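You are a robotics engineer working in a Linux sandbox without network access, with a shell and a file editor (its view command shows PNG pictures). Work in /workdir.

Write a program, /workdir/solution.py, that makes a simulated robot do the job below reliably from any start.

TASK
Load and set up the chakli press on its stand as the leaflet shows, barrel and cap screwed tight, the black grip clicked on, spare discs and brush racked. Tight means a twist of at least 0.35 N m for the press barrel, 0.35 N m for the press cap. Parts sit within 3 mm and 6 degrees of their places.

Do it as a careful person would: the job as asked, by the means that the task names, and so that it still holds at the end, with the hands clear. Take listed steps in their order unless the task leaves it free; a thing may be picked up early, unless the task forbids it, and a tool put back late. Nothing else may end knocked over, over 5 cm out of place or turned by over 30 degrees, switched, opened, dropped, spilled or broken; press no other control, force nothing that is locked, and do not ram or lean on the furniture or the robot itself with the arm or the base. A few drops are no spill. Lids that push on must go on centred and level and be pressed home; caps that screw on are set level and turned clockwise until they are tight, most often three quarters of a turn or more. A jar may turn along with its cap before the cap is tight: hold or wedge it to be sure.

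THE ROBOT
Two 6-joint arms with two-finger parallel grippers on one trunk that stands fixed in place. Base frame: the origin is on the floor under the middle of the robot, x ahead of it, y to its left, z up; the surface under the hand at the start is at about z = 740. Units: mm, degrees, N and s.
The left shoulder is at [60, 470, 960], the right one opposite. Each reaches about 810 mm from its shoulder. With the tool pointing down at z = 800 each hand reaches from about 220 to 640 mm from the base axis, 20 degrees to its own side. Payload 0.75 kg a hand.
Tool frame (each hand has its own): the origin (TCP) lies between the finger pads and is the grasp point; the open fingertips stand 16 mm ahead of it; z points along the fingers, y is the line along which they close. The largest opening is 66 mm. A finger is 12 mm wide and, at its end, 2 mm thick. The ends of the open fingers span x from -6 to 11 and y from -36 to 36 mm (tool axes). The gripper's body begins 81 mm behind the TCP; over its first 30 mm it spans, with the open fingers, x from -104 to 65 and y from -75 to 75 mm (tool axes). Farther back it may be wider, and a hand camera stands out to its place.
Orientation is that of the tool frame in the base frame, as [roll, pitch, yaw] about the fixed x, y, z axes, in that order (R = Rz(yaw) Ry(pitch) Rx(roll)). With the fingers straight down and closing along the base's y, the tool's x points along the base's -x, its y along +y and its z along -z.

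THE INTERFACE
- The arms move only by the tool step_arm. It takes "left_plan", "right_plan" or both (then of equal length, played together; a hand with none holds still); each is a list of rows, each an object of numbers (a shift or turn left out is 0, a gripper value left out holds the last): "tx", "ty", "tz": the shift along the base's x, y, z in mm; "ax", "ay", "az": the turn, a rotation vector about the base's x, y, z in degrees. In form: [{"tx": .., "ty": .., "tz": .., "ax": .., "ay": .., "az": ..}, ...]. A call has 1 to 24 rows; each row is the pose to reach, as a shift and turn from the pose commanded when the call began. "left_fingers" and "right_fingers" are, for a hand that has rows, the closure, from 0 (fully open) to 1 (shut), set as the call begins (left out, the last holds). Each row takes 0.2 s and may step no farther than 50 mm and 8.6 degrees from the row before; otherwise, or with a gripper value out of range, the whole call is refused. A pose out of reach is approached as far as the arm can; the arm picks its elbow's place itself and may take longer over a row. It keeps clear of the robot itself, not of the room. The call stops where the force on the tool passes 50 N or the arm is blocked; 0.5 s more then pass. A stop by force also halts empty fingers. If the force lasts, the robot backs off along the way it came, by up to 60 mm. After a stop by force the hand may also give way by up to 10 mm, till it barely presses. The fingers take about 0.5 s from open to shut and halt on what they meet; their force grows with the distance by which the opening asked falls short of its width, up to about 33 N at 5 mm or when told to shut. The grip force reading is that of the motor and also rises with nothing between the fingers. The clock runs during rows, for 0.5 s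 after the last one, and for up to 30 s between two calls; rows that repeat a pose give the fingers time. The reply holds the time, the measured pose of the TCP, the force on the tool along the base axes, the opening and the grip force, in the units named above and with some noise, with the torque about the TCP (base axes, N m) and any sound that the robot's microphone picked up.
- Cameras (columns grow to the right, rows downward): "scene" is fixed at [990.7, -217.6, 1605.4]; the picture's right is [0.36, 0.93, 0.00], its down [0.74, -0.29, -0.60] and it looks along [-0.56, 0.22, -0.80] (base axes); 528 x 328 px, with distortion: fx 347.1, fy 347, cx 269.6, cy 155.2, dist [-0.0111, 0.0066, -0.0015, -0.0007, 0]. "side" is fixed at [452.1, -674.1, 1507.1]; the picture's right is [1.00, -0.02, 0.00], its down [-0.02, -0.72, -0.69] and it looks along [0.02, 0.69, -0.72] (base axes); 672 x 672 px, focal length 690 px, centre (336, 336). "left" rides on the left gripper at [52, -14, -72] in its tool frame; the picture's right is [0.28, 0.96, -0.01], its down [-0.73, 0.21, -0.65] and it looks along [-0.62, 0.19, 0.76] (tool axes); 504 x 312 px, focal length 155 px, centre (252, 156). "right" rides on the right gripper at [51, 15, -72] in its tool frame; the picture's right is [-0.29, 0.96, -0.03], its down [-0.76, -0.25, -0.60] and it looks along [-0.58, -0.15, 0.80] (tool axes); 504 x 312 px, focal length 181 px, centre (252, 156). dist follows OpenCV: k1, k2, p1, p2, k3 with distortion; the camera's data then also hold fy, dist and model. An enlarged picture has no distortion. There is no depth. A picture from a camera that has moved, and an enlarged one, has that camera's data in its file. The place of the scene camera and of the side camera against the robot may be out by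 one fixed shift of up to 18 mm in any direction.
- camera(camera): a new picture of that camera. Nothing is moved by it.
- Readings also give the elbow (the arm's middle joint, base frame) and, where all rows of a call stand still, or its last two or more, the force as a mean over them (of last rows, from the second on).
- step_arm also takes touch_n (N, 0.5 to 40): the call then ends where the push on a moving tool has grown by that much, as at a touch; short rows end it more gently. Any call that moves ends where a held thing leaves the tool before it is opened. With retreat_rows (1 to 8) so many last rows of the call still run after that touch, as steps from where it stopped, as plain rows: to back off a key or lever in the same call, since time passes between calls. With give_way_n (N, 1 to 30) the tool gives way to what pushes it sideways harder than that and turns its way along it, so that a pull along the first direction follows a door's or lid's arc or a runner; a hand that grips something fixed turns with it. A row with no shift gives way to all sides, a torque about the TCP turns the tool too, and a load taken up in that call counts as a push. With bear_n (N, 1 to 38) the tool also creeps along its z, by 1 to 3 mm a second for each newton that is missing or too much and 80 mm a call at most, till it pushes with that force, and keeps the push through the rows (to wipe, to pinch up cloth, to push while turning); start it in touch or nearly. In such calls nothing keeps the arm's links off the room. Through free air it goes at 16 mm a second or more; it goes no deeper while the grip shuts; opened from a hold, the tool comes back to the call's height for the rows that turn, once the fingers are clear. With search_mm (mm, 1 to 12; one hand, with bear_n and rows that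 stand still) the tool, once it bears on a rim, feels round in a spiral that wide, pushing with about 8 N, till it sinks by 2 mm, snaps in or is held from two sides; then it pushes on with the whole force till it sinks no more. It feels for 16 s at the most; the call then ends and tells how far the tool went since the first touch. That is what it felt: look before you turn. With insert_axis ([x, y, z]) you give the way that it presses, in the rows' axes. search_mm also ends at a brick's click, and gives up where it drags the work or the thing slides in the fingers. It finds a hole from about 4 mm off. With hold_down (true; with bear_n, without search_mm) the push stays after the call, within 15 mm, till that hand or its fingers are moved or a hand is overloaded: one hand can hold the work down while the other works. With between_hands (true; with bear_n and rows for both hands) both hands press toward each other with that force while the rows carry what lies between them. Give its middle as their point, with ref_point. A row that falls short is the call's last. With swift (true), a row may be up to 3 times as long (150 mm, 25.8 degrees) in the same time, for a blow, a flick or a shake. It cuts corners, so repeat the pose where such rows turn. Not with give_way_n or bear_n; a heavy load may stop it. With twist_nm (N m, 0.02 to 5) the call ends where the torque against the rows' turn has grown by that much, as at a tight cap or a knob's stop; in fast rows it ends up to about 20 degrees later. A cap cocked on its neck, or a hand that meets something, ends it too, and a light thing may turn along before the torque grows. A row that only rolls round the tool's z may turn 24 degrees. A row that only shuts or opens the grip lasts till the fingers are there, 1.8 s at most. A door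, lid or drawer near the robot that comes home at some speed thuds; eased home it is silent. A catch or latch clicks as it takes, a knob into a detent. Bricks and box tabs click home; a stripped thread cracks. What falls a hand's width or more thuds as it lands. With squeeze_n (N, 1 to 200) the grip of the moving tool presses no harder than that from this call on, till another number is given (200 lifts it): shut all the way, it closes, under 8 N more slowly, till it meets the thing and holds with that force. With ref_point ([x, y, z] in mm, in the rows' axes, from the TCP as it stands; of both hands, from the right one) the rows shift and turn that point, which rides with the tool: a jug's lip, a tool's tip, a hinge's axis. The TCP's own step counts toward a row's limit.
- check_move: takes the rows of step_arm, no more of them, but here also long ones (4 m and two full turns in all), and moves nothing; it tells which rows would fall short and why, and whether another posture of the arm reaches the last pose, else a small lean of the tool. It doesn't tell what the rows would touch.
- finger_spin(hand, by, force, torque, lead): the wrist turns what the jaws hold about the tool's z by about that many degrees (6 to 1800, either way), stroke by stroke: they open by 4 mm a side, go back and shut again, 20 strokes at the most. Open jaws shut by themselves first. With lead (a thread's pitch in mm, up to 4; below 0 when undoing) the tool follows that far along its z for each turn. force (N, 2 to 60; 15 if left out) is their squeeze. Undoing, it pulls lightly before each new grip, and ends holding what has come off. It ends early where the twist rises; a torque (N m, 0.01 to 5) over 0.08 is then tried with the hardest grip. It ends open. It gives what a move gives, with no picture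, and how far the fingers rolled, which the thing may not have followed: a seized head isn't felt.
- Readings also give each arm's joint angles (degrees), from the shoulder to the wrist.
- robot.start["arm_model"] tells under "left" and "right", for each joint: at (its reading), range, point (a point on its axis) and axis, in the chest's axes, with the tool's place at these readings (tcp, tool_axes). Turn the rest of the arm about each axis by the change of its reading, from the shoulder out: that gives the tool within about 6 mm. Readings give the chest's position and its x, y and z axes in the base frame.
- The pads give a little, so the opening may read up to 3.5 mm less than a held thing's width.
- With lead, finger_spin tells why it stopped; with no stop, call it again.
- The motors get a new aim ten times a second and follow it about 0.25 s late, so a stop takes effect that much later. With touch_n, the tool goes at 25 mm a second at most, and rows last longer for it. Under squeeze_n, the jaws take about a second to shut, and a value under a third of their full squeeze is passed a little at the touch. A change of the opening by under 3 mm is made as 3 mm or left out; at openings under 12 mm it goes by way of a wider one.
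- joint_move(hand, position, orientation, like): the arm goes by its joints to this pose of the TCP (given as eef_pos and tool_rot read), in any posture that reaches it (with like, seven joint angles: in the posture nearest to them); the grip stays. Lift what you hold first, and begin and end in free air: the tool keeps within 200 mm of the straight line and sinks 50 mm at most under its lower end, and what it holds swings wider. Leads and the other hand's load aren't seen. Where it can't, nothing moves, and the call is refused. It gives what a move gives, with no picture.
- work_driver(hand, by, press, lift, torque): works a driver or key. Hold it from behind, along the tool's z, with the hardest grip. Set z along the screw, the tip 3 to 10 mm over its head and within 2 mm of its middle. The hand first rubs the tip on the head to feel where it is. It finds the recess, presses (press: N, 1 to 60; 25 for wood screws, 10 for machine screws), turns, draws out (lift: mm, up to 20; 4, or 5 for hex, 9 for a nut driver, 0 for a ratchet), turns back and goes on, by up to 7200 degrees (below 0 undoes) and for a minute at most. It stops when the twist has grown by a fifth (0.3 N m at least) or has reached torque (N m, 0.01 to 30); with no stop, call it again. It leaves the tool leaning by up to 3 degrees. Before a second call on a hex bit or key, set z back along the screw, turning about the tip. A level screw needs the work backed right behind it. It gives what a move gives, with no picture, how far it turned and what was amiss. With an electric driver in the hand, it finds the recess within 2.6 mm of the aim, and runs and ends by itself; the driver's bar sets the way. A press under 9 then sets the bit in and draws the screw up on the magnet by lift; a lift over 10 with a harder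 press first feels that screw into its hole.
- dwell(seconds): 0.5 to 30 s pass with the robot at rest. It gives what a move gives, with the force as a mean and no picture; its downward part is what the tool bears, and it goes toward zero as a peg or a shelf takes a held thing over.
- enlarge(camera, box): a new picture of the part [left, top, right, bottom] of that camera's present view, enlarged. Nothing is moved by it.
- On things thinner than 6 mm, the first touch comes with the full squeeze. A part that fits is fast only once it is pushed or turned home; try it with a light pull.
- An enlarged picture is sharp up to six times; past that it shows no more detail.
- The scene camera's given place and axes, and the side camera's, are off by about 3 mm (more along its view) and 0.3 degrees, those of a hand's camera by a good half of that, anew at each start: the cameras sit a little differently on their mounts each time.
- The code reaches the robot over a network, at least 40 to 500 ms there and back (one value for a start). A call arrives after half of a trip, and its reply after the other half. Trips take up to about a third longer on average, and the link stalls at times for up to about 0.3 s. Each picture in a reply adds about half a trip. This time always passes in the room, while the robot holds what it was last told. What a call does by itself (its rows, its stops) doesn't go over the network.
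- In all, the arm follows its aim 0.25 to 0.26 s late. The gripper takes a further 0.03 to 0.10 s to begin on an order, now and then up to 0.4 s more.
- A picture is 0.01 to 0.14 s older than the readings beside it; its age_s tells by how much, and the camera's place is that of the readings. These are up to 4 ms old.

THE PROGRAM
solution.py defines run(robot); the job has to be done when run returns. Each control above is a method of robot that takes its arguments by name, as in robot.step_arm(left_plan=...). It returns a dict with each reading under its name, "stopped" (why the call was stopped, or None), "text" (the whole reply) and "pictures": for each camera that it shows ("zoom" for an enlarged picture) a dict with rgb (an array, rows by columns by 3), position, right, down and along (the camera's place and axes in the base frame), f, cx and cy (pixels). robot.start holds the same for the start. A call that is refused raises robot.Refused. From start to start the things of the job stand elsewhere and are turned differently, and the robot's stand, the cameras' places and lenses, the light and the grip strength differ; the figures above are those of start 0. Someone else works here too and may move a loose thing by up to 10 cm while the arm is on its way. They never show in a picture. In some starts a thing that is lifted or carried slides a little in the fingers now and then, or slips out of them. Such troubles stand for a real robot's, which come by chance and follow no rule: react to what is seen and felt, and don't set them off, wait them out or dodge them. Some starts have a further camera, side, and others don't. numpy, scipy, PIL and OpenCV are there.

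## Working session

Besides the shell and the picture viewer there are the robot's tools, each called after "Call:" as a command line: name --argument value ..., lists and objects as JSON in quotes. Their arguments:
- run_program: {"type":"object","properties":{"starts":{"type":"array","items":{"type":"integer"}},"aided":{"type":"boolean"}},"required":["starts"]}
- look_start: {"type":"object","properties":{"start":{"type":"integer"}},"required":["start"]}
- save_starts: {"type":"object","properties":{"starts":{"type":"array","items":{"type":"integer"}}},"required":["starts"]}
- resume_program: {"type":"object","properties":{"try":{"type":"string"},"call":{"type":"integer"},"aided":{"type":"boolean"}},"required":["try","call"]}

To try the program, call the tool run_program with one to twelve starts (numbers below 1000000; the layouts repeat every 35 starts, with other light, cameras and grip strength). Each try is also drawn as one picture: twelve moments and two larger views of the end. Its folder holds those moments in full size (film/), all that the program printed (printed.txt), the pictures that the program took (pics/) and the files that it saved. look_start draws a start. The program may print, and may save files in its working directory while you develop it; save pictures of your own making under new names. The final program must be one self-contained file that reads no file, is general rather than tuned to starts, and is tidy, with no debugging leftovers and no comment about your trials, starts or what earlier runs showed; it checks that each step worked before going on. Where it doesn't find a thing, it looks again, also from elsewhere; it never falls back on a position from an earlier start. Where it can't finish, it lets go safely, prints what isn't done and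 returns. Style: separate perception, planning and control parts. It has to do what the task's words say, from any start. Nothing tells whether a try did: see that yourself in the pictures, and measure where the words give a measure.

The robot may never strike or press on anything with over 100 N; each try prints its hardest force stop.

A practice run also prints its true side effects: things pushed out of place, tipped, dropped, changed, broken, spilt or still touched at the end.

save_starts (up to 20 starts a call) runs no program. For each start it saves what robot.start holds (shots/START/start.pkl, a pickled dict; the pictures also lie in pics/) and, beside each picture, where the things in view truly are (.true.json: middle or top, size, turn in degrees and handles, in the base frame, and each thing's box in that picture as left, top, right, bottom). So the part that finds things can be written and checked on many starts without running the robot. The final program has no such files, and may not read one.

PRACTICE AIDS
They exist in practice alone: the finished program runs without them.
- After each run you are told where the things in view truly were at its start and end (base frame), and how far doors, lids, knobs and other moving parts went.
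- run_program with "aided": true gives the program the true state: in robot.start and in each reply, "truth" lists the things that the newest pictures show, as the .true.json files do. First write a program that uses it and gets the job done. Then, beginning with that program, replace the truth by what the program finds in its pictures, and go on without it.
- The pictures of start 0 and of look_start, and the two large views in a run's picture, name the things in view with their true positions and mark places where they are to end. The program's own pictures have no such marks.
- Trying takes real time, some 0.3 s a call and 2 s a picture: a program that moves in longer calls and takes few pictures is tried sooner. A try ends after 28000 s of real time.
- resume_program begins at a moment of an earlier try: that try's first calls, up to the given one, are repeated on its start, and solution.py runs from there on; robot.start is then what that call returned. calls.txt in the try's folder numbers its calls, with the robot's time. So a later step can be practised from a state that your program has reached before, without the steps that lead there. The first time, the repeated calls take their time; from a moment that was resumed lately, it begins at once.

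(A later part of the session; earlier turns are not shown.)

```bash
cd /workdir && cat src/f_scene.py
```

```text
# ============================================================================ perception: the things on the table

class Part:
    """One thing of the job, at the scale of this press."""

    def __init__(self, kind, scale):
        self.kind, self.name, self.scale = kind, kind.name, scale
        self.shape = kind.shape.scaled(scale)
        corners = self.shape.corners
        self.middle = (corners.min(axis=0) + corners.max(axis=0)) / 2
        self.pose = None
        self.mounted = False    # whether it rides on the stand
        turns = [turn(Z * a) for a in np.arange(0, 360, kind.period or 10)]
        flips = [np.eye(4), turn(X * 180, self.middle)][:1 + kind.reversible]
        self.symmetries = np.array([a @ b for b in flips for a in turns])

    @property
    def centre(self):
        return carry(self.pose, self.middle)

    def resting(self, tilt=0, height=0):
        """Its pose when it lies with this tilt, its middle over the origin."""
        pose = turn(Y * tilt) @ shift(-self.middle)
        return shift(Z * (height - carry(pose, self.shape.corners)[:, 2].min())) @ pose

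    def ways_to_lie(self, usual_only):
        for tilt, height in self.kind.rests[:1 if usual_only else None]:
            period = (180 if self.kind.reversible else 360) if tilt else self.kind.period
            for yaw in np.arange(0, period or 1, 12):
                yield turn(Z * yaw) @ self.resting(tilt, height)

    def settled(self, pose, tolerance=3):
        """A pose that is nearly one of rest, made exactly so."""
        for tilt, _ in self.kind.rests:
            for wanted in (tilt, 180 - tilt)[:1 + self.kind.reversible]:
                excess = angle_between(pose[:3, 2], Z) - wanted
                if abs(excess) < tolerance:
                    return turn(unit(np.cross(pose[:3, 2], Z)) * excess, carry(pose, self.middle)) @ pose
        return pose

    def offset(self, pose, other):
        """How far apart two poses of this part are, in mm and in degrees, its symmetries aside."""
        tilt = angle_between(pose[:3, 2], other[:3, 2])
        angle = min(tilt, 180 - tilt) if self.kind.reversible else tilt
        if self.kind.period:
            angle = min(length(difference(alike, other)[3:]) for alike in pose @ self.symmetries)
        return length(carry(pose - other, self.middle)), angle

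    def solids(self):
        return [carry(self.pose, hull.corners) for hull, _ in self.shape.solids]

    def overlaps(self, pose, other, other_pose):
        def reaches_into(a, a_pose, b, b_pose):
            core = a.middle + 0.6 * (np.r_[a.shape.corners, [a.middle]] - a.middle)
            return b.shape.distance(carry(inverse(b_pose) @ a_pose, core)).min() < (8 if a.kind is b.kind else 0)
        return reaches_into(self, pose, other, other_pose) or reaches_into(other, other_pose, self, pose)


@dataclass
class Match:
    """Where pictures put a part: `score` is the share of its edges that they bear out, `shown` their length."""
    pose: np.ndarray
    score: float = 0.0
    shown: float = 0.0

    @property
    def good(self):
        return self.score > 0.42 and self.shown > 40

    @property
    def evidence(self):
        return (self.score - 0.4) * np.sqrt(self.shown)


def match(part, pose, views, sigmas, reaches, others=(), play=0.5, axes=np.eye(3)):
    """Fit a part to pictures whose cameras may each be out by `play` mm; `others` may hide it.

    `sigmas` tell how far it may be shifted along, and turned about, the axes.
    """
    middle = carry(pose, part.middle)

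    def placed(x):
        return shift(axes @ x[:3]) @ turn(axes @ x[3:6], middle) @ pose

    def sight(number, view):
        back = inverse(view.pose)
        return Sight(view, part.shape, lambda x: shift([*x[6 + 2 * number:][:2], 0]) @ back @ placed(x),
                     [(other.shape, back @ other.pose, 0.3) for other in others])

    sights = [sight(*numbered) for numbered in enumerate(views)]
    fit = fit_edges(sights, np.r_[sigmas, [play * (len(views) > 1)] * 2 * len(views)], reaches)
    return Match(placed(fit.unknowns), fit.score, fit.counts.sum() * part.shape.spacing)


def match_held(part, view, tool, squash):
    """Fit a part that is held, perhaps squashed, and may have slid or swung between the pads."""
    flatten = tool @ np.diag([1, squash, 1, 1]) @ inverse(tool)

    def fit_from(pose):
        return match(part, pose, [view], [2, 0.5, 2, 1.5, 4, 1.5], [4, 2.5, 1.5, 1, 0.7], axes=tool[:3, :3])

    found = fit_from(flatten @ part.pose)
    if found.score < 0.62:
        swung = [turn(tool[:3, 1] * angle, carry(tool, Z * 8)) @ flatten @ part.pose for angle in range(-36, 37, 12)]
        slid = [shift(s) @ pose for pose in swung for s in likely_shifts(view, part.shape, pose, 10, 1, tool[:3, ::2])]
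        found = max([found] + [fit_from(pose) for pose in slid], key=lambda other: other.evidence + (other is found))
    show("held", [Contour(view, part.shape, inverse(view.pose) @ found.pose)], f"{found.score:.2f}")  # DEV
    found.pose = inverse(flatten) @ found.pose
    found.pose = frame(found.pose[:3, 3], found.pose[:3, 1], found.pose[:3, 2])
    return found


def best_views(part, pose, views, count=3):
    """The views that show most of a part."""
    sparse = part.shape.thinned(60)
    shares = []
    for view in views:
        seen_as = inverse(view.pose) @ pose
        contour = Contour(view, sparse, seen_as) if view.contains(view.project(carry(seen_as, part.middle)), -30) else ()
        shares.append(len(contour) and len(contour) / contour.total)
    return [views[i] for i in np.argsort(shares)[::-1][:count] if shares[i] > 0.5]


def search(part, poses, views, spots, step, count):
    """The likeliest places of a part that lies, in one of these poses, somewhere on a grid of spots."""
    sparse = part.shape.thinned(100)
    guesses = [(score, shift(spots[row, column]) @ pose) for pose in poses
               for score, row, column in summits(vote(views, sparse, pose, spots, step, 160), 3, count)]
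    tried, matches = [], []
    for _, pose in sorted(guesses, key=lambda guess: -guess[0]):
        if len(tried) < count and all(length(carry(pose - p, part.middle)) > 2.5 * step
                                      or angle_between(pose[:3, 2], p[:3, 2]) > 30 for p in tried):
            tried.append(pose)
            if chosen := best_views(part, pose, views):
                found = match(part, pose, chosen, [5, 5, 4, 6, 6, 12], [7, 4, 2.5, 1.5], play=1.0)
                found.score -= max(0.0, echo(part, found.pose, chosen) - 0.25)
                matches.append(found)
    return matches


def echo(part, pose, views):
    """How well a part also fits when slid on by its own size: so it does where only a long edge was matched."""
    size, sparse = np.ptp(part.shape.corners, axis=0).max(), part.shape.thinned(100)
    ways = [sign * way for way in (pose[:3, 2], unit(np.cross(pose[:3, 2] + 1e-3 * X, Z))) for sign in (1, -1)]
    supports = [np.concatenate([Contour(view, sparse, inverse(view.pose) @ shift(way * size) @ pose).support(0.9)
                                for view in views]) for way in ways]
    return max(support.sum() / (len(support) + 10) for support in supports)


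def find_board(views, stand, side, top):
    """The board to one side of the stand: the corners of its top."""
    shape = Shape(5).prism(rectangle(-152, 152, -120, 120, -BOARD_HEIGHT), BOARD_HEIGHT)
    spots = grid(340, 580, -100, 100, 8) + [0, stand[1, 3] + side * 280, top]
    guesses = [(score, shift(spots[row, column]) @ turn(Z * yaw)) for yaw in range(-24, 25, 3)
               for score, row, column in summits(vote(views, shape.thinned(150), turn(Z * yaw), spots, 14, 900), 2, 1)]
    boards = []
    for _, pose in sorted(guesses, key=lambda guess: -guess[0])[:4]:
        def placed(x):
            return nudged(pose, [*x[:3], 0, 0, x[3]]) @ np.diag([1 + x[4], 1 + x[5], 1, 1])
        sights = [Sight(view, shape, lambda x, back=inverse(view.pose): back @ placed(x)) for view in views]
        fit = fit_edges(sights, [20, 20, 2, 5, 0.04, 0.04], [20, 12, 6, 3, 2])
        oddness = np.maximum(np.abs(fit.unknowns[4:]) - 0.07, 0).sum()
        boards.append((fit.score - 4 * oddness, carry(placed(fit.unknowns), shape.corners[4:])))
    return max(boards, key=lambda board: board[0])[1]


def find_table_edge(views, height, things):
    """The table's near edge, as a pose whose x axis points onto the table. `things` are points known to be on it."""
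    shape = Shape(8).line(-Y * 400, Y * 400)
    shape.solids.append((Hull(rectangle(1, 2, -400, 400, -2), rectangle(1, 2, -400, 400, -1)), None))
    edges = []
    for yaw in np.arange(-14, 14.1, 0.5):
        pose = turn(Z * yaw)
        nearest = carry(inverse(pose), things)[:, 0].min()
        spots = grid(nearest - 120, nearest + 10, 0, 0, 3) + Z * height
        edges += [(score, shift(spots[row, 0]) @ pose)
                  for score, row, _ in summits(vote(views, shape, pose, spots, 4, 900), 2, 1)]
    score, pose = max(edges, key=lambda edge: edge[0])
    say("table edge", score, pose[0, 3], heading(pose[:, 0]))  # DEV
    return pose if score > 0.55 else shift([things[:, 0].min(), 0, height])


class Scene:
    """What is known of the table and of everything on it."""

    def __init__(self, stand_pose, scale):
        self.scale = scale
        self.stand = Part(STAND, scale)
        self.stand.pose = stand_pose
        self.table = stand_pose[2, 3] - STAND_HEIGHT * scale
        self.parts = [Part(kind, scale) for kind in
                      [DISC] * len(SLOTS) + [RING, STAR, BARREL, DOUGH, PLUNGER, WING, CAP, GRIP, BRUSH]]
        self.boards, self.holders, self.edge = [], [], None
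        self.mirages = []       # (kind, place) of finds that a closer look did not bear out

    def part(self, kind):
        return next(part for part in self.parts if part.kind is kind)

    def known(self, *but):
        return [part for part in [self.stand, *self.parts] if part.pose is not None and part not in but]

    def move_stand(self, pose):
        change = pose @ inverse(self.stand.pose)
        for part in self.known():
            if part.mounted or part is self.stand:
                part.pose = change @ part.pose

    def chart(self, views):
        """Find the boards and the table's edge."""
        self.boards = [find_board(views, self.stand.pose, side, self.table + BOARD_HEIGHT) for side in (1, -1)]
        self.edge = find_table_edge(views, self.table, np.vstack(self.boards + self.stand.solids()))

    def note_holders(self):
        """Mark the room that the rack, blocks and holder take under and beside the parts that came on them."""
        for part in self.known(self.stand):
            radius, height = part.kind.holder
            if radius:
                self.holders.append(polygon(radius, self.table + BOARD_HEIGHT + height, 12, centre=part.centre))

    def ground(self, spots):
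        """The spots, set on the table, on a board or on the stand."""
        spots = spots * [1, 1, 0] + Z * self.table
        for corners, height in zip([self.stand.solids()[0], *self.boards], [STAND_HEIGHT * self.scale] + 2 * [BOARD_HEIGHT]):
            inside = Hull(corners + Z * 50, corners - Z * 50).distance(spots.reshape(-1, 3)) < 0
            spots[inside.reshape(spots.shape[:-1]), 2] = self.table + height
        return spots

    def plausible(self, part, pose):
        """Whether a part could be at a pose: over the table, not sunk into it, and clear of the other parts."""
        centre = carry(pose, part.middle)
        sunk = self.ground(centre[None])[0, 2] - carry(pose, part.shape.corners)[:, 2].min()
        return (carry(inverse(self.edge), centre)[0] > 0 and sunk < 6 + 10 * (part.kind is not DISC)
                and not any(kind is part.kind and length(place - centre) < 10 for kind, place in self.mirages)
                and not any(part.overlaps(pose, other, other.pose) for other in self.known(part)))

    def recognise(self, views, area=(220, 720, -600, 620), step=5):
        """Look in the pictures for the missing parts, first as they usually lie. Returns the doubtful finds."""
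        spots = self.ground(grid(*area, step))
        doubtful = []
        for usual_only, least in ((True, 0.55), (False, 0.45)):
            missing = [part for part in self.parts if part.pose is None]
            offers = []
            for part in {part.name: part for part in missing}.values():
                count = 4 + 5 * sum(other.kind is part.kind for other in self.parts)
                offers += [(found, part.kind) for found in
                           search(part, part.ways_to_lie(usual_only), views, spots, step, count) if found.score > least]
            for found, kind in sorted(offers, key=lambda offer: -offer[0].evidence):
                part = next((part for part in missing if part.kind is kind and part.pose is None), None)
                if part and self.plausible(part, found.pose):
                    part.pose = part.settled(found.pose)
                    say("found", part.name, part.centre, part.pose[:3, 2], found.score, found.evidence)  # DEV
                    doubtful += [part] * int(found.evidence < 9)
        return doubtful

    def neighbours(self, part, *but):
        return [other for other in self.known(part, *but) if length(other.centre - part.centre) < 170]

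    def refine(self, part, views, reach=0, sigmas=(3, 3, 2.5, 3, 3, 6)):
        """Fit a part to close pictures, near where it is thought to be."""
        shifts = [np.zeros(3)] + (likely_shifts(views[-1], part.shape, part.pose, reach, 2) if reach else [])
        found = max((match(part, shift(s) @ part.pose, views, sigmas, [4, 2.5, 1.5, 1], self.neighbours(part))
                     for s in shifts), key=lambda found: found.evidence)
        show(part.name, [Contour(views[-1], part.shape, inverse(views[-1].pose) @ found.pose)], f"{found.score:.2f}")  # DEV
        say("  see", part.name, found.score, int(found.shown), carry(found.pose - part.pose, part.middle), difference(found.pose, part.pose)[3:])  # DEV
        return found
```

```bash
cd /workdir && cat src/g_planning.py src/h_control.py
```

```text
# ============================================================================ planning

TRUNK = rectangle(0, 195, -700, 700, 880)   # the top of the robot's trunk, with the room that the arms leave round it


def box_points(x0, x1, y0, y1, z0, z1, step=16):
    axes = [np.linspace(a, b, int((b - a) / step) + 2) for a, b in ((x0, x1), (y0, y1), (z0, z1))]
    points = np.stack(np.meshgrid(*axes), axis=-1).reshape(-1, 3)
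    return points[((points == [x0, y0, z0]) | (points == [x1, y1, z1])).any(axis=1)]


@functools.lru_cache(maxsize=80)
def hand_points(gap, side):
    """Points all over a hand with its fingers and camera, in the tool's frame."""
    fingers = [(x, sign * (gap / 2 + y), TIP - back) for sign in (1, -1)
               for back in (0, 5, 10, 16, 23, 31, 40, 50, 60, 70, 85)
               for x in np.linspace(max(-0.6 - 0.36 * back, -26), 30 if back > 50 else 9 + 0.21 * back, 2 + back // 20)
               for y in (0.09 * back, min(1 + 0.44 * back, 29))]
    return np.vstack([fingers, box_points(-39, 39, -79, 79, -108, -77), box_points(-108, -46, -26, 26, -150, -85),
                      box_points(34, 69, -11 * side - 20, -11 * side + 20, -95, -56),
                      box_points(-50, 50, -50, 50, -245, -108, 25)])


class Relief:
    """The height of all that stands on the table, on a grid, spread sideways by each of some margins."""

    CELL, CORNER, SIZE = 2.0, np.array([60.0, -800.0]), (440, 800)
    MARGINS = (2, 6, 16)

    def __init__(self, scene, *without, more=()):
        self.heights = np.full(self.SIZE, scene.table, np.float32)
        solids = [TRUNK, *scene.boards, *scene.holders, *more]
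        solids += [solid for part in scene.known(*without) for solid in part.solids()]
        for corners in sorted(solids, key=lambda corners: corners[:, 2].max()):
            outline = cv2.convexHull(np.stack(self.cells(corners)[::-1], axis=1))
            cv2.fillConvexPoly(self.heights, outline, float(corners[:, 2].max()))
        self.spread = [cv2.dilate(self.heights, self.disk(margin)) for margin in self.MARGINS]
        if scene.boards:
            self.spread[1:] = np.maximum(self.spread[1:], self.leaflet(scene))

    def cells(self, points):
        cells = ((points[..., :2] - self.CORNER) / self.CELL + 0.5).astype(np.int32)
        return cells[..., 0].clip(0, self.SIZE[0] - 1), cells[..., 1].clip(0, self.SIZE[1] - 1)

    def disk(self, radius):
        return cv2.getStructuringElement(cv2.MORPH_ELLIPSE, (2 * round(radius / self.CELL) + 1,) * 2)

    def leaflet(self, scene):
        """A slope that covers the leaflet, which leans back behind the boards."""
        x, y = np.indices(self.SIZE, np.float32) * self.CELL + self.CORNER[:, None, None]
        foot = np.mean([board[:, 0].max() for board in scene.boards]) + 20
        between = np.abs(y - np.vstack(scene.boards)[:, 1].mean()) < 280
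        return scene.table + np.clip(x - foot, 0, 260) * between

    def overlap(self, points, margin):
        """How far each set of points has to rise to be clear of the relief with that margin (an index)."""
        return (self.spread[margin][self.cells(points)] - points[..., 2]).max(axis=-1)

    def crowding(self, points):
        """A cost for each set of points that comes near the relief; endless where it cuts in."""
        tight, near, wide = (self.overlap(points, margin) for margin in range(3))
        return np.where(tight > 0.5, np.inf, np.clip(near + 2, 0, 5) * 0.5 + np.clip(wide + 4, 0, 15) * 0.06)

    def flat_spots(self, spots, radius):
        """Those spots round which the surface is bare and level."""
        cells = self.cells(spots)
        high, low = (spread(self.heights, self.disk(radius))[cells] for spread in (cv2.dilate, cv2.erode))
        return spots[(high - low < 0.5) & (np.abs(high - spots[:, 2]) < 2.9)]


def opening(hold, scale):
    return min(WIDEST, hold.width * scale + (-16 if hold.inside else 12 if hold.width < 6 else 20))


@dataclass
class Move:
    """One pick and place. `grasp` is the tool's pose in the part's frame; a `stopover` is a place on the way."""
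    cost: float
    arm: object = None
    hold: Hold = None
    grasp: np.ndarray = None
    stopover: np.ndarray = None


class Planner:
    """Chooses arms, holds, stopovers and ways through the air."""

    def __init__(self, scene, arms):
        self.scene, self.arms = scene, arms

    @staticmethod
    def tool_costs(arm, tools, gap, relief):
        """What it costs an arm to bring its tool down to each of these poses."""
        chain = arm.chain
        above = chain.within_reach(shift(Z * 30) @ tools, 5)
        costs = (chain.strain(chain.solve(tools)) + chain.strain(chain.solve(above))) / 2
        costs += (np.degrees(np.arccos(np.clip(-tools[..., 2, 2], -1, 1))) / 45) ** 2
        costs += np.where(np.abs(tools[..., 2, 1]) > 0.3, np.inf, 0)
        able = np.isfinite(costs)
        if relief is not None and able.any():
            costs[able] += relief.crowding(carry_all(tools[able], hand_points(round(gap), arm.side)))
        return costs

    def hold_costs(self, part, pose, relief):
        """The costs of having a part at a pose, by arm, hold and symmetry of the part."""
        return np.array([[self.tool_costs(arm, pose @ part.symmetries @ hold.tool(part.scale),
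                                          opening(hold, part.scale), relief) + hold.cost / 2
                          for hold in part.kind.holds] for arm in self.arms])

    def best_move(self, part, picks, places, stopover=None):
        costs = picks + places.min(axis=-1, keepdims=True)
        arm, hold, symmetry = np.unravel_index(costs.argmin(), costs.shape)
        hold = part.kind.holds[hold]
        return Move(costs.min(), self.arms[arm], hold, part.symmetries[symmetry] @ hold.tool(part.scale), stopover)

    def move(self, part, goal):
        """The next move that brings a part to a pose: straight there or, where that is much better, to a stopover."""
        relief = Relief(self.scene, part)
        picks, places = (self.hold_costs(part, pose, relief) for pose in (part.pose, goal))
        best = self.best_move(part, picks, places)

        def by_way_of(stopover, obstacles):
            there = self.hold_costs(part, stopover, obstacles)
            move = self.best_move(part, picks, there, stopover)
            move.cost += self.best_move(part, there, places).cost + 3
            return move

        if best.cost > 6:
            handy = sorted(self.stopovers(part, relief), key=lambda stopover: by_way_of(stopover, None).cost)[:5]
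            best = min([best] + [by_way_of(stopover, relief) for stopover in handy], key=lambda move: move.cost)
        return best

    def best_alike(self, arm, goal):
        """Of the turns that leave a held part the same, the one that suits the hand best at a goal."""
        tools = goal @ arm.load.symmetries @ arm.grasp
        gap, relief = opening(arm.hold, arm.load.scale), Relief(self.scene, arm.load)
        costs = np.min([self.tool_costs(arm, shift(Z * up) @ tools, gap, relief) + up for up in (0, 4)], axis=0)
        costs += np.abs(arm.chain.solve(tools) - arm.q).max(axis=-1) / 300
        return arm.load.symmetries[costs.argmin()] if np.isfinite(costs.min()) else None

    def free_spots(self, relief, radius):
        """Places on the table and the boards where nothing stands, the handiest first."""
        scene = self.scene
        spots = scene.ground(grid(260, 560, -400, 400, 12)).reshape(-1, 3)
        usable = (carry(inverse(scene.edge), spots)[:, 0] > radius + 25) & (spots[:, 2] < scene.table + BOARD_HEIGHT + 1)
        chosen = []
        for spot in sorted(relief.flat_spots(spots[usable], radius), key=lambda spot: abs(spot[1]) + 0.5 * spot[0]):
            if all(length(spot - other) > 55 for other in chosen):
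                chosen.append(spot)
        return chosen[:14]

    def stopovers(self, part, relief):
        """Free places where a part can be stood: for a spare disc, the empty slots."""
        scene = self.scene
        if part.kind is DISC:
            seats = [scene.stand.pose @ disc_seat(slot, scene.scale) for slot in SLOTS]
            return [seat for seat in seats
                    if all(length(other.centre - carry(seat, part.middle)) > 10 for other in scene.known())]
        spots = self.free_spots(relief, np.linalg.norm(part.shape.corners[:, :2], axis=1).max() + 10)
        return [shift(spot) @ turn(Z * yaw) @ part.resting() for spot in spots
                for yaw in np.arange(0, part.kind.period or 1, 60)]

    def clearing(self, part, stand_move):
        """The move that takes a part out of the way of the stand."""
        relief = Relief(self.scene, part)
        top = self.scene.stand.solids()[0]
        later = Relief(self.scene, part, more=[np.r_[top, top + stand_move]])
        picks = self.hold_costs(part, part.pose, relief)
        return min([Move(np.inf)] + [self.best_move(part, picks, self.hold_costs(part, stopover, later), stopover)
                                     for stopover in self.stopovers(part, later)], key=lambda move: move.cost)

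    def resting_place(self, arm):
        """A free place for a held part, in the pose of rest that the hand can give it with the least tilting."""
        part = arm.load
        spots = self.free_spots(Relief(self.scene, part), np.ptp(part.shape.corners, axis=0).max() / 2 + 10)
        tilt = angle_between(part.pose[:3, 2], Z)
        for rest in [*sorted({rest for rest, _ in part.kind.rests}, key=lambda rest: abs(rest - tilt)), tilt]:
            for spot in sorted(spots, key=lambda spot: length(spot - arm.chain.shoulder)):
                for yaw in range(0, 360, 30):
                    place = shift(spot) @ turn(Z * yaw) @ part.resting(rest)
                    if self.best_alike(arm, place) is not None:
                        return place
        return None

    def brace(self, rod, crown):
        """For the click: an arm and its pose to pinch the rod from the side, the other and its pose on the crown."""
        relief = Relief(self.scene, *(self.scene.part(kind) for kind in (PLUNGER, CAP, GRIP)))
        pitches, ways = np.meshgrid([10, 15, 20, 26], np.arange(0, 360, 6))
        pinches = np.array([shift(rod + Z * (3 - 0.2 * (pitch - 10))) @ turn(Z * way) @ turn(X * 180)
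                            @ turn(Y * (90 - pitch)) @ shift([0.55, 0, 7 - TIP])
                            for pitch, way in zip(pitches.flat, ways.flat)])
        presses = np.array([shift(crown) @ turn(Z * way) @ DOWN @ shift([-4.25, 0, -TIP]) for way in ways[:, 0]])
        options = []
        for holder, presser in (self.arms, self.arms[::-1]):
            holding = sum(self.tool_costs(holder, pinches @ shift(-Z * back), WIDEST, relief) for back in (0, 60))
            pinch = pinches[(holding := holding + pitches.ravel() / 4).argmin()]
            pressing = self.tool_costs(presser, presses, 0, relief) + 2 * presses[:, :3, 0] @ pinch[:3, 2]
            options.append((holding.min() + pressing.min(), holder, pinch, presser, presses[pressing.argmin()]))
        return min(options, key=lambda option: option[0])

    def vantages(self, arm, point):
        """Two poses of a tool from which its camera sees a point closely, from different sides."""
        distances, ways = np.array([175, 215, 270]), np.arange(0, 360, 20)
        poses = np.array([[shift(point) @ turn(Z * way) @ turn(-Y * 14) @ DOWN @ shift(-arm.mount[:3, 3] - SIGHT * far)
                           for far in distances] for way in ways])
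        relief = Relief(self.scene)
        costs = self.tool_costs(arm, poses, arm.gap, relief) + self.tool_costs(arm, shift(-Z * 20) @ poses, arm.gap, relief)
        costs += distances / 25 + np.abs(arm.chain.solve(poses) - arm.q).max(axis=-1) / 150
        for part in self.scene.known(self.scene.stand):
            if 30 < length((part.centre - point)[:2]) < 120:
                eyes = carry_all(inverse(part.pose) @ poses[:, 0], arm.mount[None, :3, 3])[:, 0]
                costs += [6 * part.shape.hides(carry(inverse(part.pose), point)[None], eye) for eye in eyes]
        poses, costs = poses[np.arange(len(ways)), costs.argmin(axis=1)], costs.min(axis=1)
        pairs = np.add.outer(costs * 1.01, costs) + np.maximum(120 - np.abs(wrap(np.subtract.outer(ways, ways))), 0) / 8
        return [poses[i] for i in np.unravel_index(pairs.argmin(), pairs.shape) if np.isfinite(costs[i])]

    def stand_cost(self, pose):
        """How badly the stand stands for the work: one hand must come straight over the press, the other near it."""
        def distances(point):
            return [length((carry(pose, point * self.scene.scale) - arm.chain.shoulder)[:2]) for arm in self.arms]
        near, far = sorted(distances(POCKET))
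        cost = (max(near - 525, 0) / 12) ** 2 + (max(far - 570, 0) / 35) ** 2
        for part, slot in zip(self.scene.parts, SLOTS):
            if part.pose is not None and not part.mounted:
                cost += (max(distances(slot)[int(part.centre[1] * self.arms[0].side < 0)] - 570, 0) / 80) ** 2
        return cost

    def stand_shift(self):
        """The best shift of the stand along the table, and the loose parts that are in its way."""
        scene = self.scene
        loose = [part for part in scene.known(scene.stand) if not part.mounted]
        x, y = STAND_HALF * scene.scale
        rim = carry(scene.stand.pose, box_points(-x, x, -y, y, 0, 0, 10))
        relief = Relief(scene, *scene.known())
        room = cv2.distanceTransform((relief.heights < scene.table + 1).astype(np.uint8), cv2.DIST_L2, 5) * relief.CELL
        options = [(self.stand_cost(scene.stand.pose) - 2, np.zeros(3), [])]
        for move in grid(-260, 20, -140, 140, 10).reshape(-1, 3):
            way = rim + np.linspace(0, 1, 12)[:, None, None] * move
            gaps = room[relief.cells(way)].min(axis=1)
            if gaps.min() < min(gaps[0] - 1, 10) or carry(inverse(scene.edge), way[-1])[:, 0].min() < 12:
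                continue
            swept = Hull(way[0] + Z * 200, way[-1] + Z * 200, way[0] - Z * 50, way[-1] - Z * 50)
            blockers = [part for part in loose if swept.distance(np.vstack(part.solids())).min() < 5]
            cost = self.stand_cost(shift(move) @ scene.stand.pose) + length(move) / 70 + 4 * len(blockers)
            options.append((cost + 12 / (gaps[-1] + 1), move, blockers))
        return min(options, key=lambda option: option[0])[1:]

    def route(self, arm, goal, clearance=14):
        """Postures that lead an arm to a pose: up as far as needed, across by the joints, and down."""
        chain = arm.chain
        ends = np.array([arm.q, chain.solve(goal)])
        postures = np.linspace(*ends, int(np.abs(np.diff(ends, axis=0) / [1.5, 2, 2, 4, 3, 6]).max()) + 2)
        poses = chain.pose(postures)
        points = hand_points(round(arm.gap), arm.side)
        if arm.load:
            points = np.r_[points, carry(inverse(arm.grasp), arm.load.shape.thinned(150).creases[:, :3])]
        lifts = Relief(self.scene, arm.load).overlap(carry_all(poses, points), 2) + clearance
        if not arm.load:
            from_ends = np.linalg.norm(poses[:, None, :2, 3] - poses[[0, -1], :2, 3], axis=-1).min(axis=1)
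            lifts = np.maximum(lifts, self.scene.table + np.minimum(60 + 2 * from_ends, 135) - poses[:, 2, 3])
        apart = np.abs(np.subtract.outer(*[np.arange(len(lifts))] * 2))
        poses[:, 2, 3] += np.maximum((lifts - 6 * np.maximum(apart - 2, 0)).max(axis=1), 0)
        lifted = chain.solve(chain.within_reach(poses, 22))
        lifted = np.clip(postures + wrap(lifted - postures), chain.low + 3, chain.high - 3)
        return np.vstack([straight(chain, arm.pose, poses[0]), lifted, straight(chain, poses[-1], goal)])


def disc_seat(slot, scale):
    return shift((slot + Z * 9) * scale) @ turn(Y * 90) @ shift(-Z * 1.2 * scale)


DOWN = turn(Y * 180)
SIGHT = turn(-Y * 13)[:3, 2]    # in the tool's frame, the middle of the hand camera's free view


def viewpoint(arm, point, distance, yaw=0.0, lean=0.0):
    """A pose of the tool from which its camera sees a point; it leans outward as far as the arm's reach asks."""
    outward = turn(Z * heading(point - arm.chain.shoulder))
    poses = np.array([shift(point) @ outward @ turn(-Y * (lean + more)) @ turn(Z * yaw) @ DOWN
                      @ shift(-arm.mount[:3, 3] - SIGHT * distance) for more in range(-15, 70, 3)])
    costs = arm.chain.strain(arm.chain.solve(poses)) + np.abs(np.arange(-15, 70, 3)) / 6
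    return poses[costs.argmin()] if np.isfinite(costs.min()) else None


def parking(arm):
    outward = turn(Z * 20 * arm.side)
    return shift(arm.chain.shoulder + carry(outward, [300, 0, 40])) @ outward @ DOWN


def backed_off(arm, tool, distance):
    """A pose of the tool drawn back from another, between straight up and straight back."""
    return arm.chain.within_reach(shift(unit(0.5 * Z - tool[:3, 2]) * distance) @ tool, 24)


# ============================================================================ control

ROW_TIME = 0.2
ROW_KEYS = ("tx", "ty", "tz", "ax", "ay", "az")
STIFFNESS = np.array([1.5, 4.5, 4.5, 1.0, 1.2, 0.17])   # N m for each degree that a joint trails its command


class Mishap(Exception):
    """Something went otherwise than planned; the step can be tried again."""


class Stuck(Exception):
    """The job cannot go on."""


class Lag:
    """Learns how far each joint stays behind its command: by its load and by the way that it last turned."""

    def __init__(self):
        # per joint: constant, times load, times direction, times direction and load
        self.terms = np.array([[0, 0, 0.12, 0], [0, -0.13, 0.28, 0.056], [0, -0.10, 0, 0.07],
                               [0, -0.8, 0, 0], [0, -0.55, 0.11, 0], [0, 0, 0.08, 0]], float)
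        self.spread = np.array([np.diag([0.08, s, 0.08, s]) ** 2 for s in (0, 0.02, 0.02, 0.3, 0.2, 0.3)])

    @staticmethod
    def features(load, direction):
        return np.stack([np.ones_like(load), load, direction, direction * np.abs(load)], axis=-1)

    def predict(self, load, direction):
        return (self.features(load, direction) * self.terms).sum(axis=-1)

    def learn(self, load, direction, lag, joints):
        for j in joints:
            f = self.features(load, direction)[j]
            self.spread[j] += np.diag([0.004, 0, 0.004, 0]) ** 2
            gain = self.spread[j] @ f / (f @ self.spread[j] @ f + 0.22 ** 2)
            self.terms[j] += gain * (lag[j] - f @ self.terms[j])
            self.spread[j] -= np.outer(gain, f @ self.spread[j])


class Arm:
    """One arm with its gripper and camera. Postures and poses are the true ones, as far as calibration knows."""

    def __init__(self, robot, name):
        self.robot, self.name = robot, name
        self.chain = Chain(robot.start["arm_model"][name], robot.start[f"{name}_eef_pos"])
        self.side = np.sign(self.chain.shoulder[1])
        self.offsets = np.zeros(6)
        self.read(robot.start)
        self.lens = View(robot.start["pictures"][name])
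        self.mount = inverse(self.pose) @ self.lens.pose
        self.command = self.measured
        self.command_known = False
        self.direction = np.zeros(6)
        self.lag = Lag()
        self.snapped = False            # whether a snap has been heard since this was last cleared
        self.load = self.hold = None    # the part in the hand, and how it was taken
        self.grasp = None               # the tool's pose in that part's frame

    def read(self, reply):
        def value(key):
            return np.array(reply[f"{self.name}_{key}"], float)
        q = value("joint angles")[JOINTS] * self.chain.signs
        roll, pitch, yaw = value("tool_rot")
        pose = shift(value("eef_pos")) @ turn(Z * yaw) @ turn(Y * pitch) @ turn(X * roll)
        miss = np.r_[difference(pose, self.chain.pose(q)), np.zeros(6)]
        weights = np.repeat([0.4, 1, 1], [3, 3, 6])
        slopes = np.r_[self.chain.jacobian(q), np.eye(6)] * weights[:, None]
        self.measured = q + np.linalg.lstsq(slopes, miss * weights, rcond=None)[0]
        self.gap, self.force, self.torque = float(value("finger_gap")), value("ft_force"), value("ft_torque")

    @property
    def q(self):
        return self.measured + self.offsets

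    @property
    def pose(self):
        return self.chain.pose(self.q)

    def call(self, control, **arguments):
        try:
            reply = getattr(self.robot, control)(**arguments)
        except self.robot.Refused as refusal:
            raise Mishap(f"the {self.name} arm refused a move: {refusal}") from None
        self.read(reply)
        self.snapped |= "snap" in reply["text"].partition("heard")[2]
        return reply

    def send(self, commands, **options):
        """Run one row for each commanded posture."""
        for batch in np.array_split(commands, -(-len(commands) // 24)):
            start = self.chain.pose(self.command)
            rows = [dict(zip(ROW_KEYS, difference(pose, start).round(3).tolist())) for pose in self.chain.pose(batch)]
            reply = self.call("step_arm", **{f"{self.name}_plan": rows}, **options)
            self.command = batch[-1]
            if reply["stopped"]:
                self.forget_command()
                if "twist_nm" not in options:
                    raise Mishap(f"the {self.name} arm was stopped: {reply['stopped']}")
                break
        return reply

    def forget_command(self):
        """After the robot has set the command by itself, take it to be where the arm rests."""
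        self.direction = np.zeros(6)
        self.command = self.commands_for(self.q, self.direction)
        self.command_known = False

    def commands_for(self, postures, directions):
        return postures - self.offsets + self.lag.predict(self.chain.weight_torques(postures), directions)

    def follow(self, path, speed, rest=1, learn=True, push=0.0, **options):
        """Move through postures that lie close together, easing in and out, and pushing down with a force."""
        before = self.q
        postures = timed(self.chain, np.vstack([before, path]), speed)
        directions = []
        for step in np.diff(np.vstack([before, postures]), axis=0):
            self.direction = np.where(np.abs(step) > 0.04 / len(postures), np.sign(step), self.direction)
            directions.append(self.direction)
        commands = self.commands_for(postures, np.array(directions))
        if push:
            commands, learn = commands + self.chain.torques(postures[-1], -Z * push) / STIFFNESS, False
        reply = self.send(short_steps(self.chain, [self.command, *commands, *[commands[-1]] * rest]), **options)
        note("lag", self.name, self.q, self.direction, self.command - self.measured, postures[-1], self.q - before, speed, self.command_known and learn)  # DEV
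        if np.abs(self.q - postures[-1]).max() > 3.5:
            self.command_known = False
        if learn and self.command_known:
            moved = np.flatnonzero((self.q - before) * self.direction > 0.08)
            self.lag.learn(self.chain.weight_torques(self.q), self.direction, self.command - self.measured, moved)
        return reply

    def jump(self, q):
        """Go to a posture in free air by the joints, which also tells where the command stands."""
        self.direction = np.sign(q - self.q)
        command = self.commands_for(q, self.direction)
        m = self.chain.pose(command)
        angles = np.degrees([np.arctan2(m[2, 1], m[2, 2]), -np.arcsin(m[2, 0]), np.arctan2(m[1, 0], m[0, 0])])
        like = np.insert(command * self.chain.signs, 2, 0)
        reply = self.call("joint_move", hand=self.name, position=m[:3, 3].tolist(), orientation=angles.tolist(),
                          like=like.tolist())
        self.command, self.command_known = command, not reply["stopped"]

    def line_to(self, pose, speed, **options):
        return self.follow(straight(self.chain, self.pose, pose), speed, **options)

    def exert(self, pose, push=0.0, twist=0.0):
        """Push down (N) and twist clockwise (N m) on what keeps the tool at a pose; with neither, relax there."""
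        q, self.direction = self.chain.solve(pose), np.zeros(6)
        command = self.commands_for(q, self.direction) + self.chain.torques(q, -Z * push, -Z * twist) / STIFFNESS
        return self.send(short_steps(self.chain, [self.command, (self.command + command) / 2, command]))

    def look(self, points=None, margin=0):
        """A picture by the hand's camera, enlarged to what lies within a margin (mm) of some points."""
        camera, size = self.pose @ self.mount, self.lens.size
        middle, half = size / 2, size / 2
        if points is not None:
            seen = carry(inverse(camera), np.reshape(points, (-1, 3)))
            pixels = self.lens.project(np.r_[seen + (X + Y) * margin, seen - (X + Y) * margin]).clip(0, size)
            half = size / 2 * max((np.ptp(pixels, axis=0) / size).max(), 1 / 5)
            middle = np.clip((pixels.min(axis=0) + pixels.max(axis=0)) / 2, half, size - half)
        box = np.r_[middle - half, middle + half].round().astype(int).tolist()
        view = View(self.robot.enlarge(camera=self.name, box=box)["pictures"]["zoom"])
        view.joints, view.gap = self.measured, self.gap
        return self.seat(view)

    def seat(self, view):
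        """Give one of this arm's pictures its camera's pose, as well as that is known now."""
        view.pose = self.chain.pose(view.joints + self.offsets) @ self.mount
        view.blockers = [(fingers_shape(round(view.gap)), inverse(self.mount), 1.0)]
        return view

    def set_gap(self, gap, rows=2, **options):
        closure = float(np.clip(1 - gap / WIDEST, 0, 1))
        return self.send(np.tile(self.command, (rows, 1)), **{f"{self.name}_fingers": closure}, **options)


def straight(chain, start, end):
    """Postures along the straight way between two poses."""
    six = difference(end, start)
    count = int(max(length(six[:3]) / 8, length(six[3:]) / 4)) + 1
    return chain.solve(chain.within_reach([nudged(start, six * (i + 1) / count) for i in range(count)], 18))


def row_lengths(chain, postures, longest, widest):
    """The steps between postures, counted in rows of the given length (mm) and turn (degrees)."""
    poses = chain.pose(postures)
    steps = np.array([difference(b, a) for a, b in zip(poses, poses[1:])])
    return np.maximum(np.linalg.norm(steps[:, :3], axis=1) / longest, np.linalg.norm(steps[:, 3:], axis=1) / widest)


def timed(chain, path, speed):
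    """One posture for each row along a path, at this speed (mm/s) between a slow start and a slow end."""
    lengths = row_lengths(chain, path, speed * ROW_TIME, min(7.0, speed / 8))
    marks = np.r_[0, np.cumsum(np.maximum(lengths, np.abs(np.diff(path, axis=0)).max(axis=1) / 10) + 1e-9)]
    rows = np.arange(int(marks[-1] + min(2.2, 2.5 * marks[-1])) + 1)
    pace = np.minimum(1, np.minimum((rows + 1) / 2, (rows[::-1] + 0.5) / 3.2))
    return np.array([np.interp(np.cumsum(pace) / pace.sum() * marks[-1], marks, joint) for joint in path.T]).T


def short_steps(chain, commands):
    """The commands after the first, with more put in where a row would step too far."""
    commands = np.array(commands)
    counts = row_lengths(chain, commands, 48, 8.3).astype(int) + 1
    return np.vstack([np.linspace(a, b, n + 1)[1:] for a, b, n in zip(commands, commands[1:], counts)])
```

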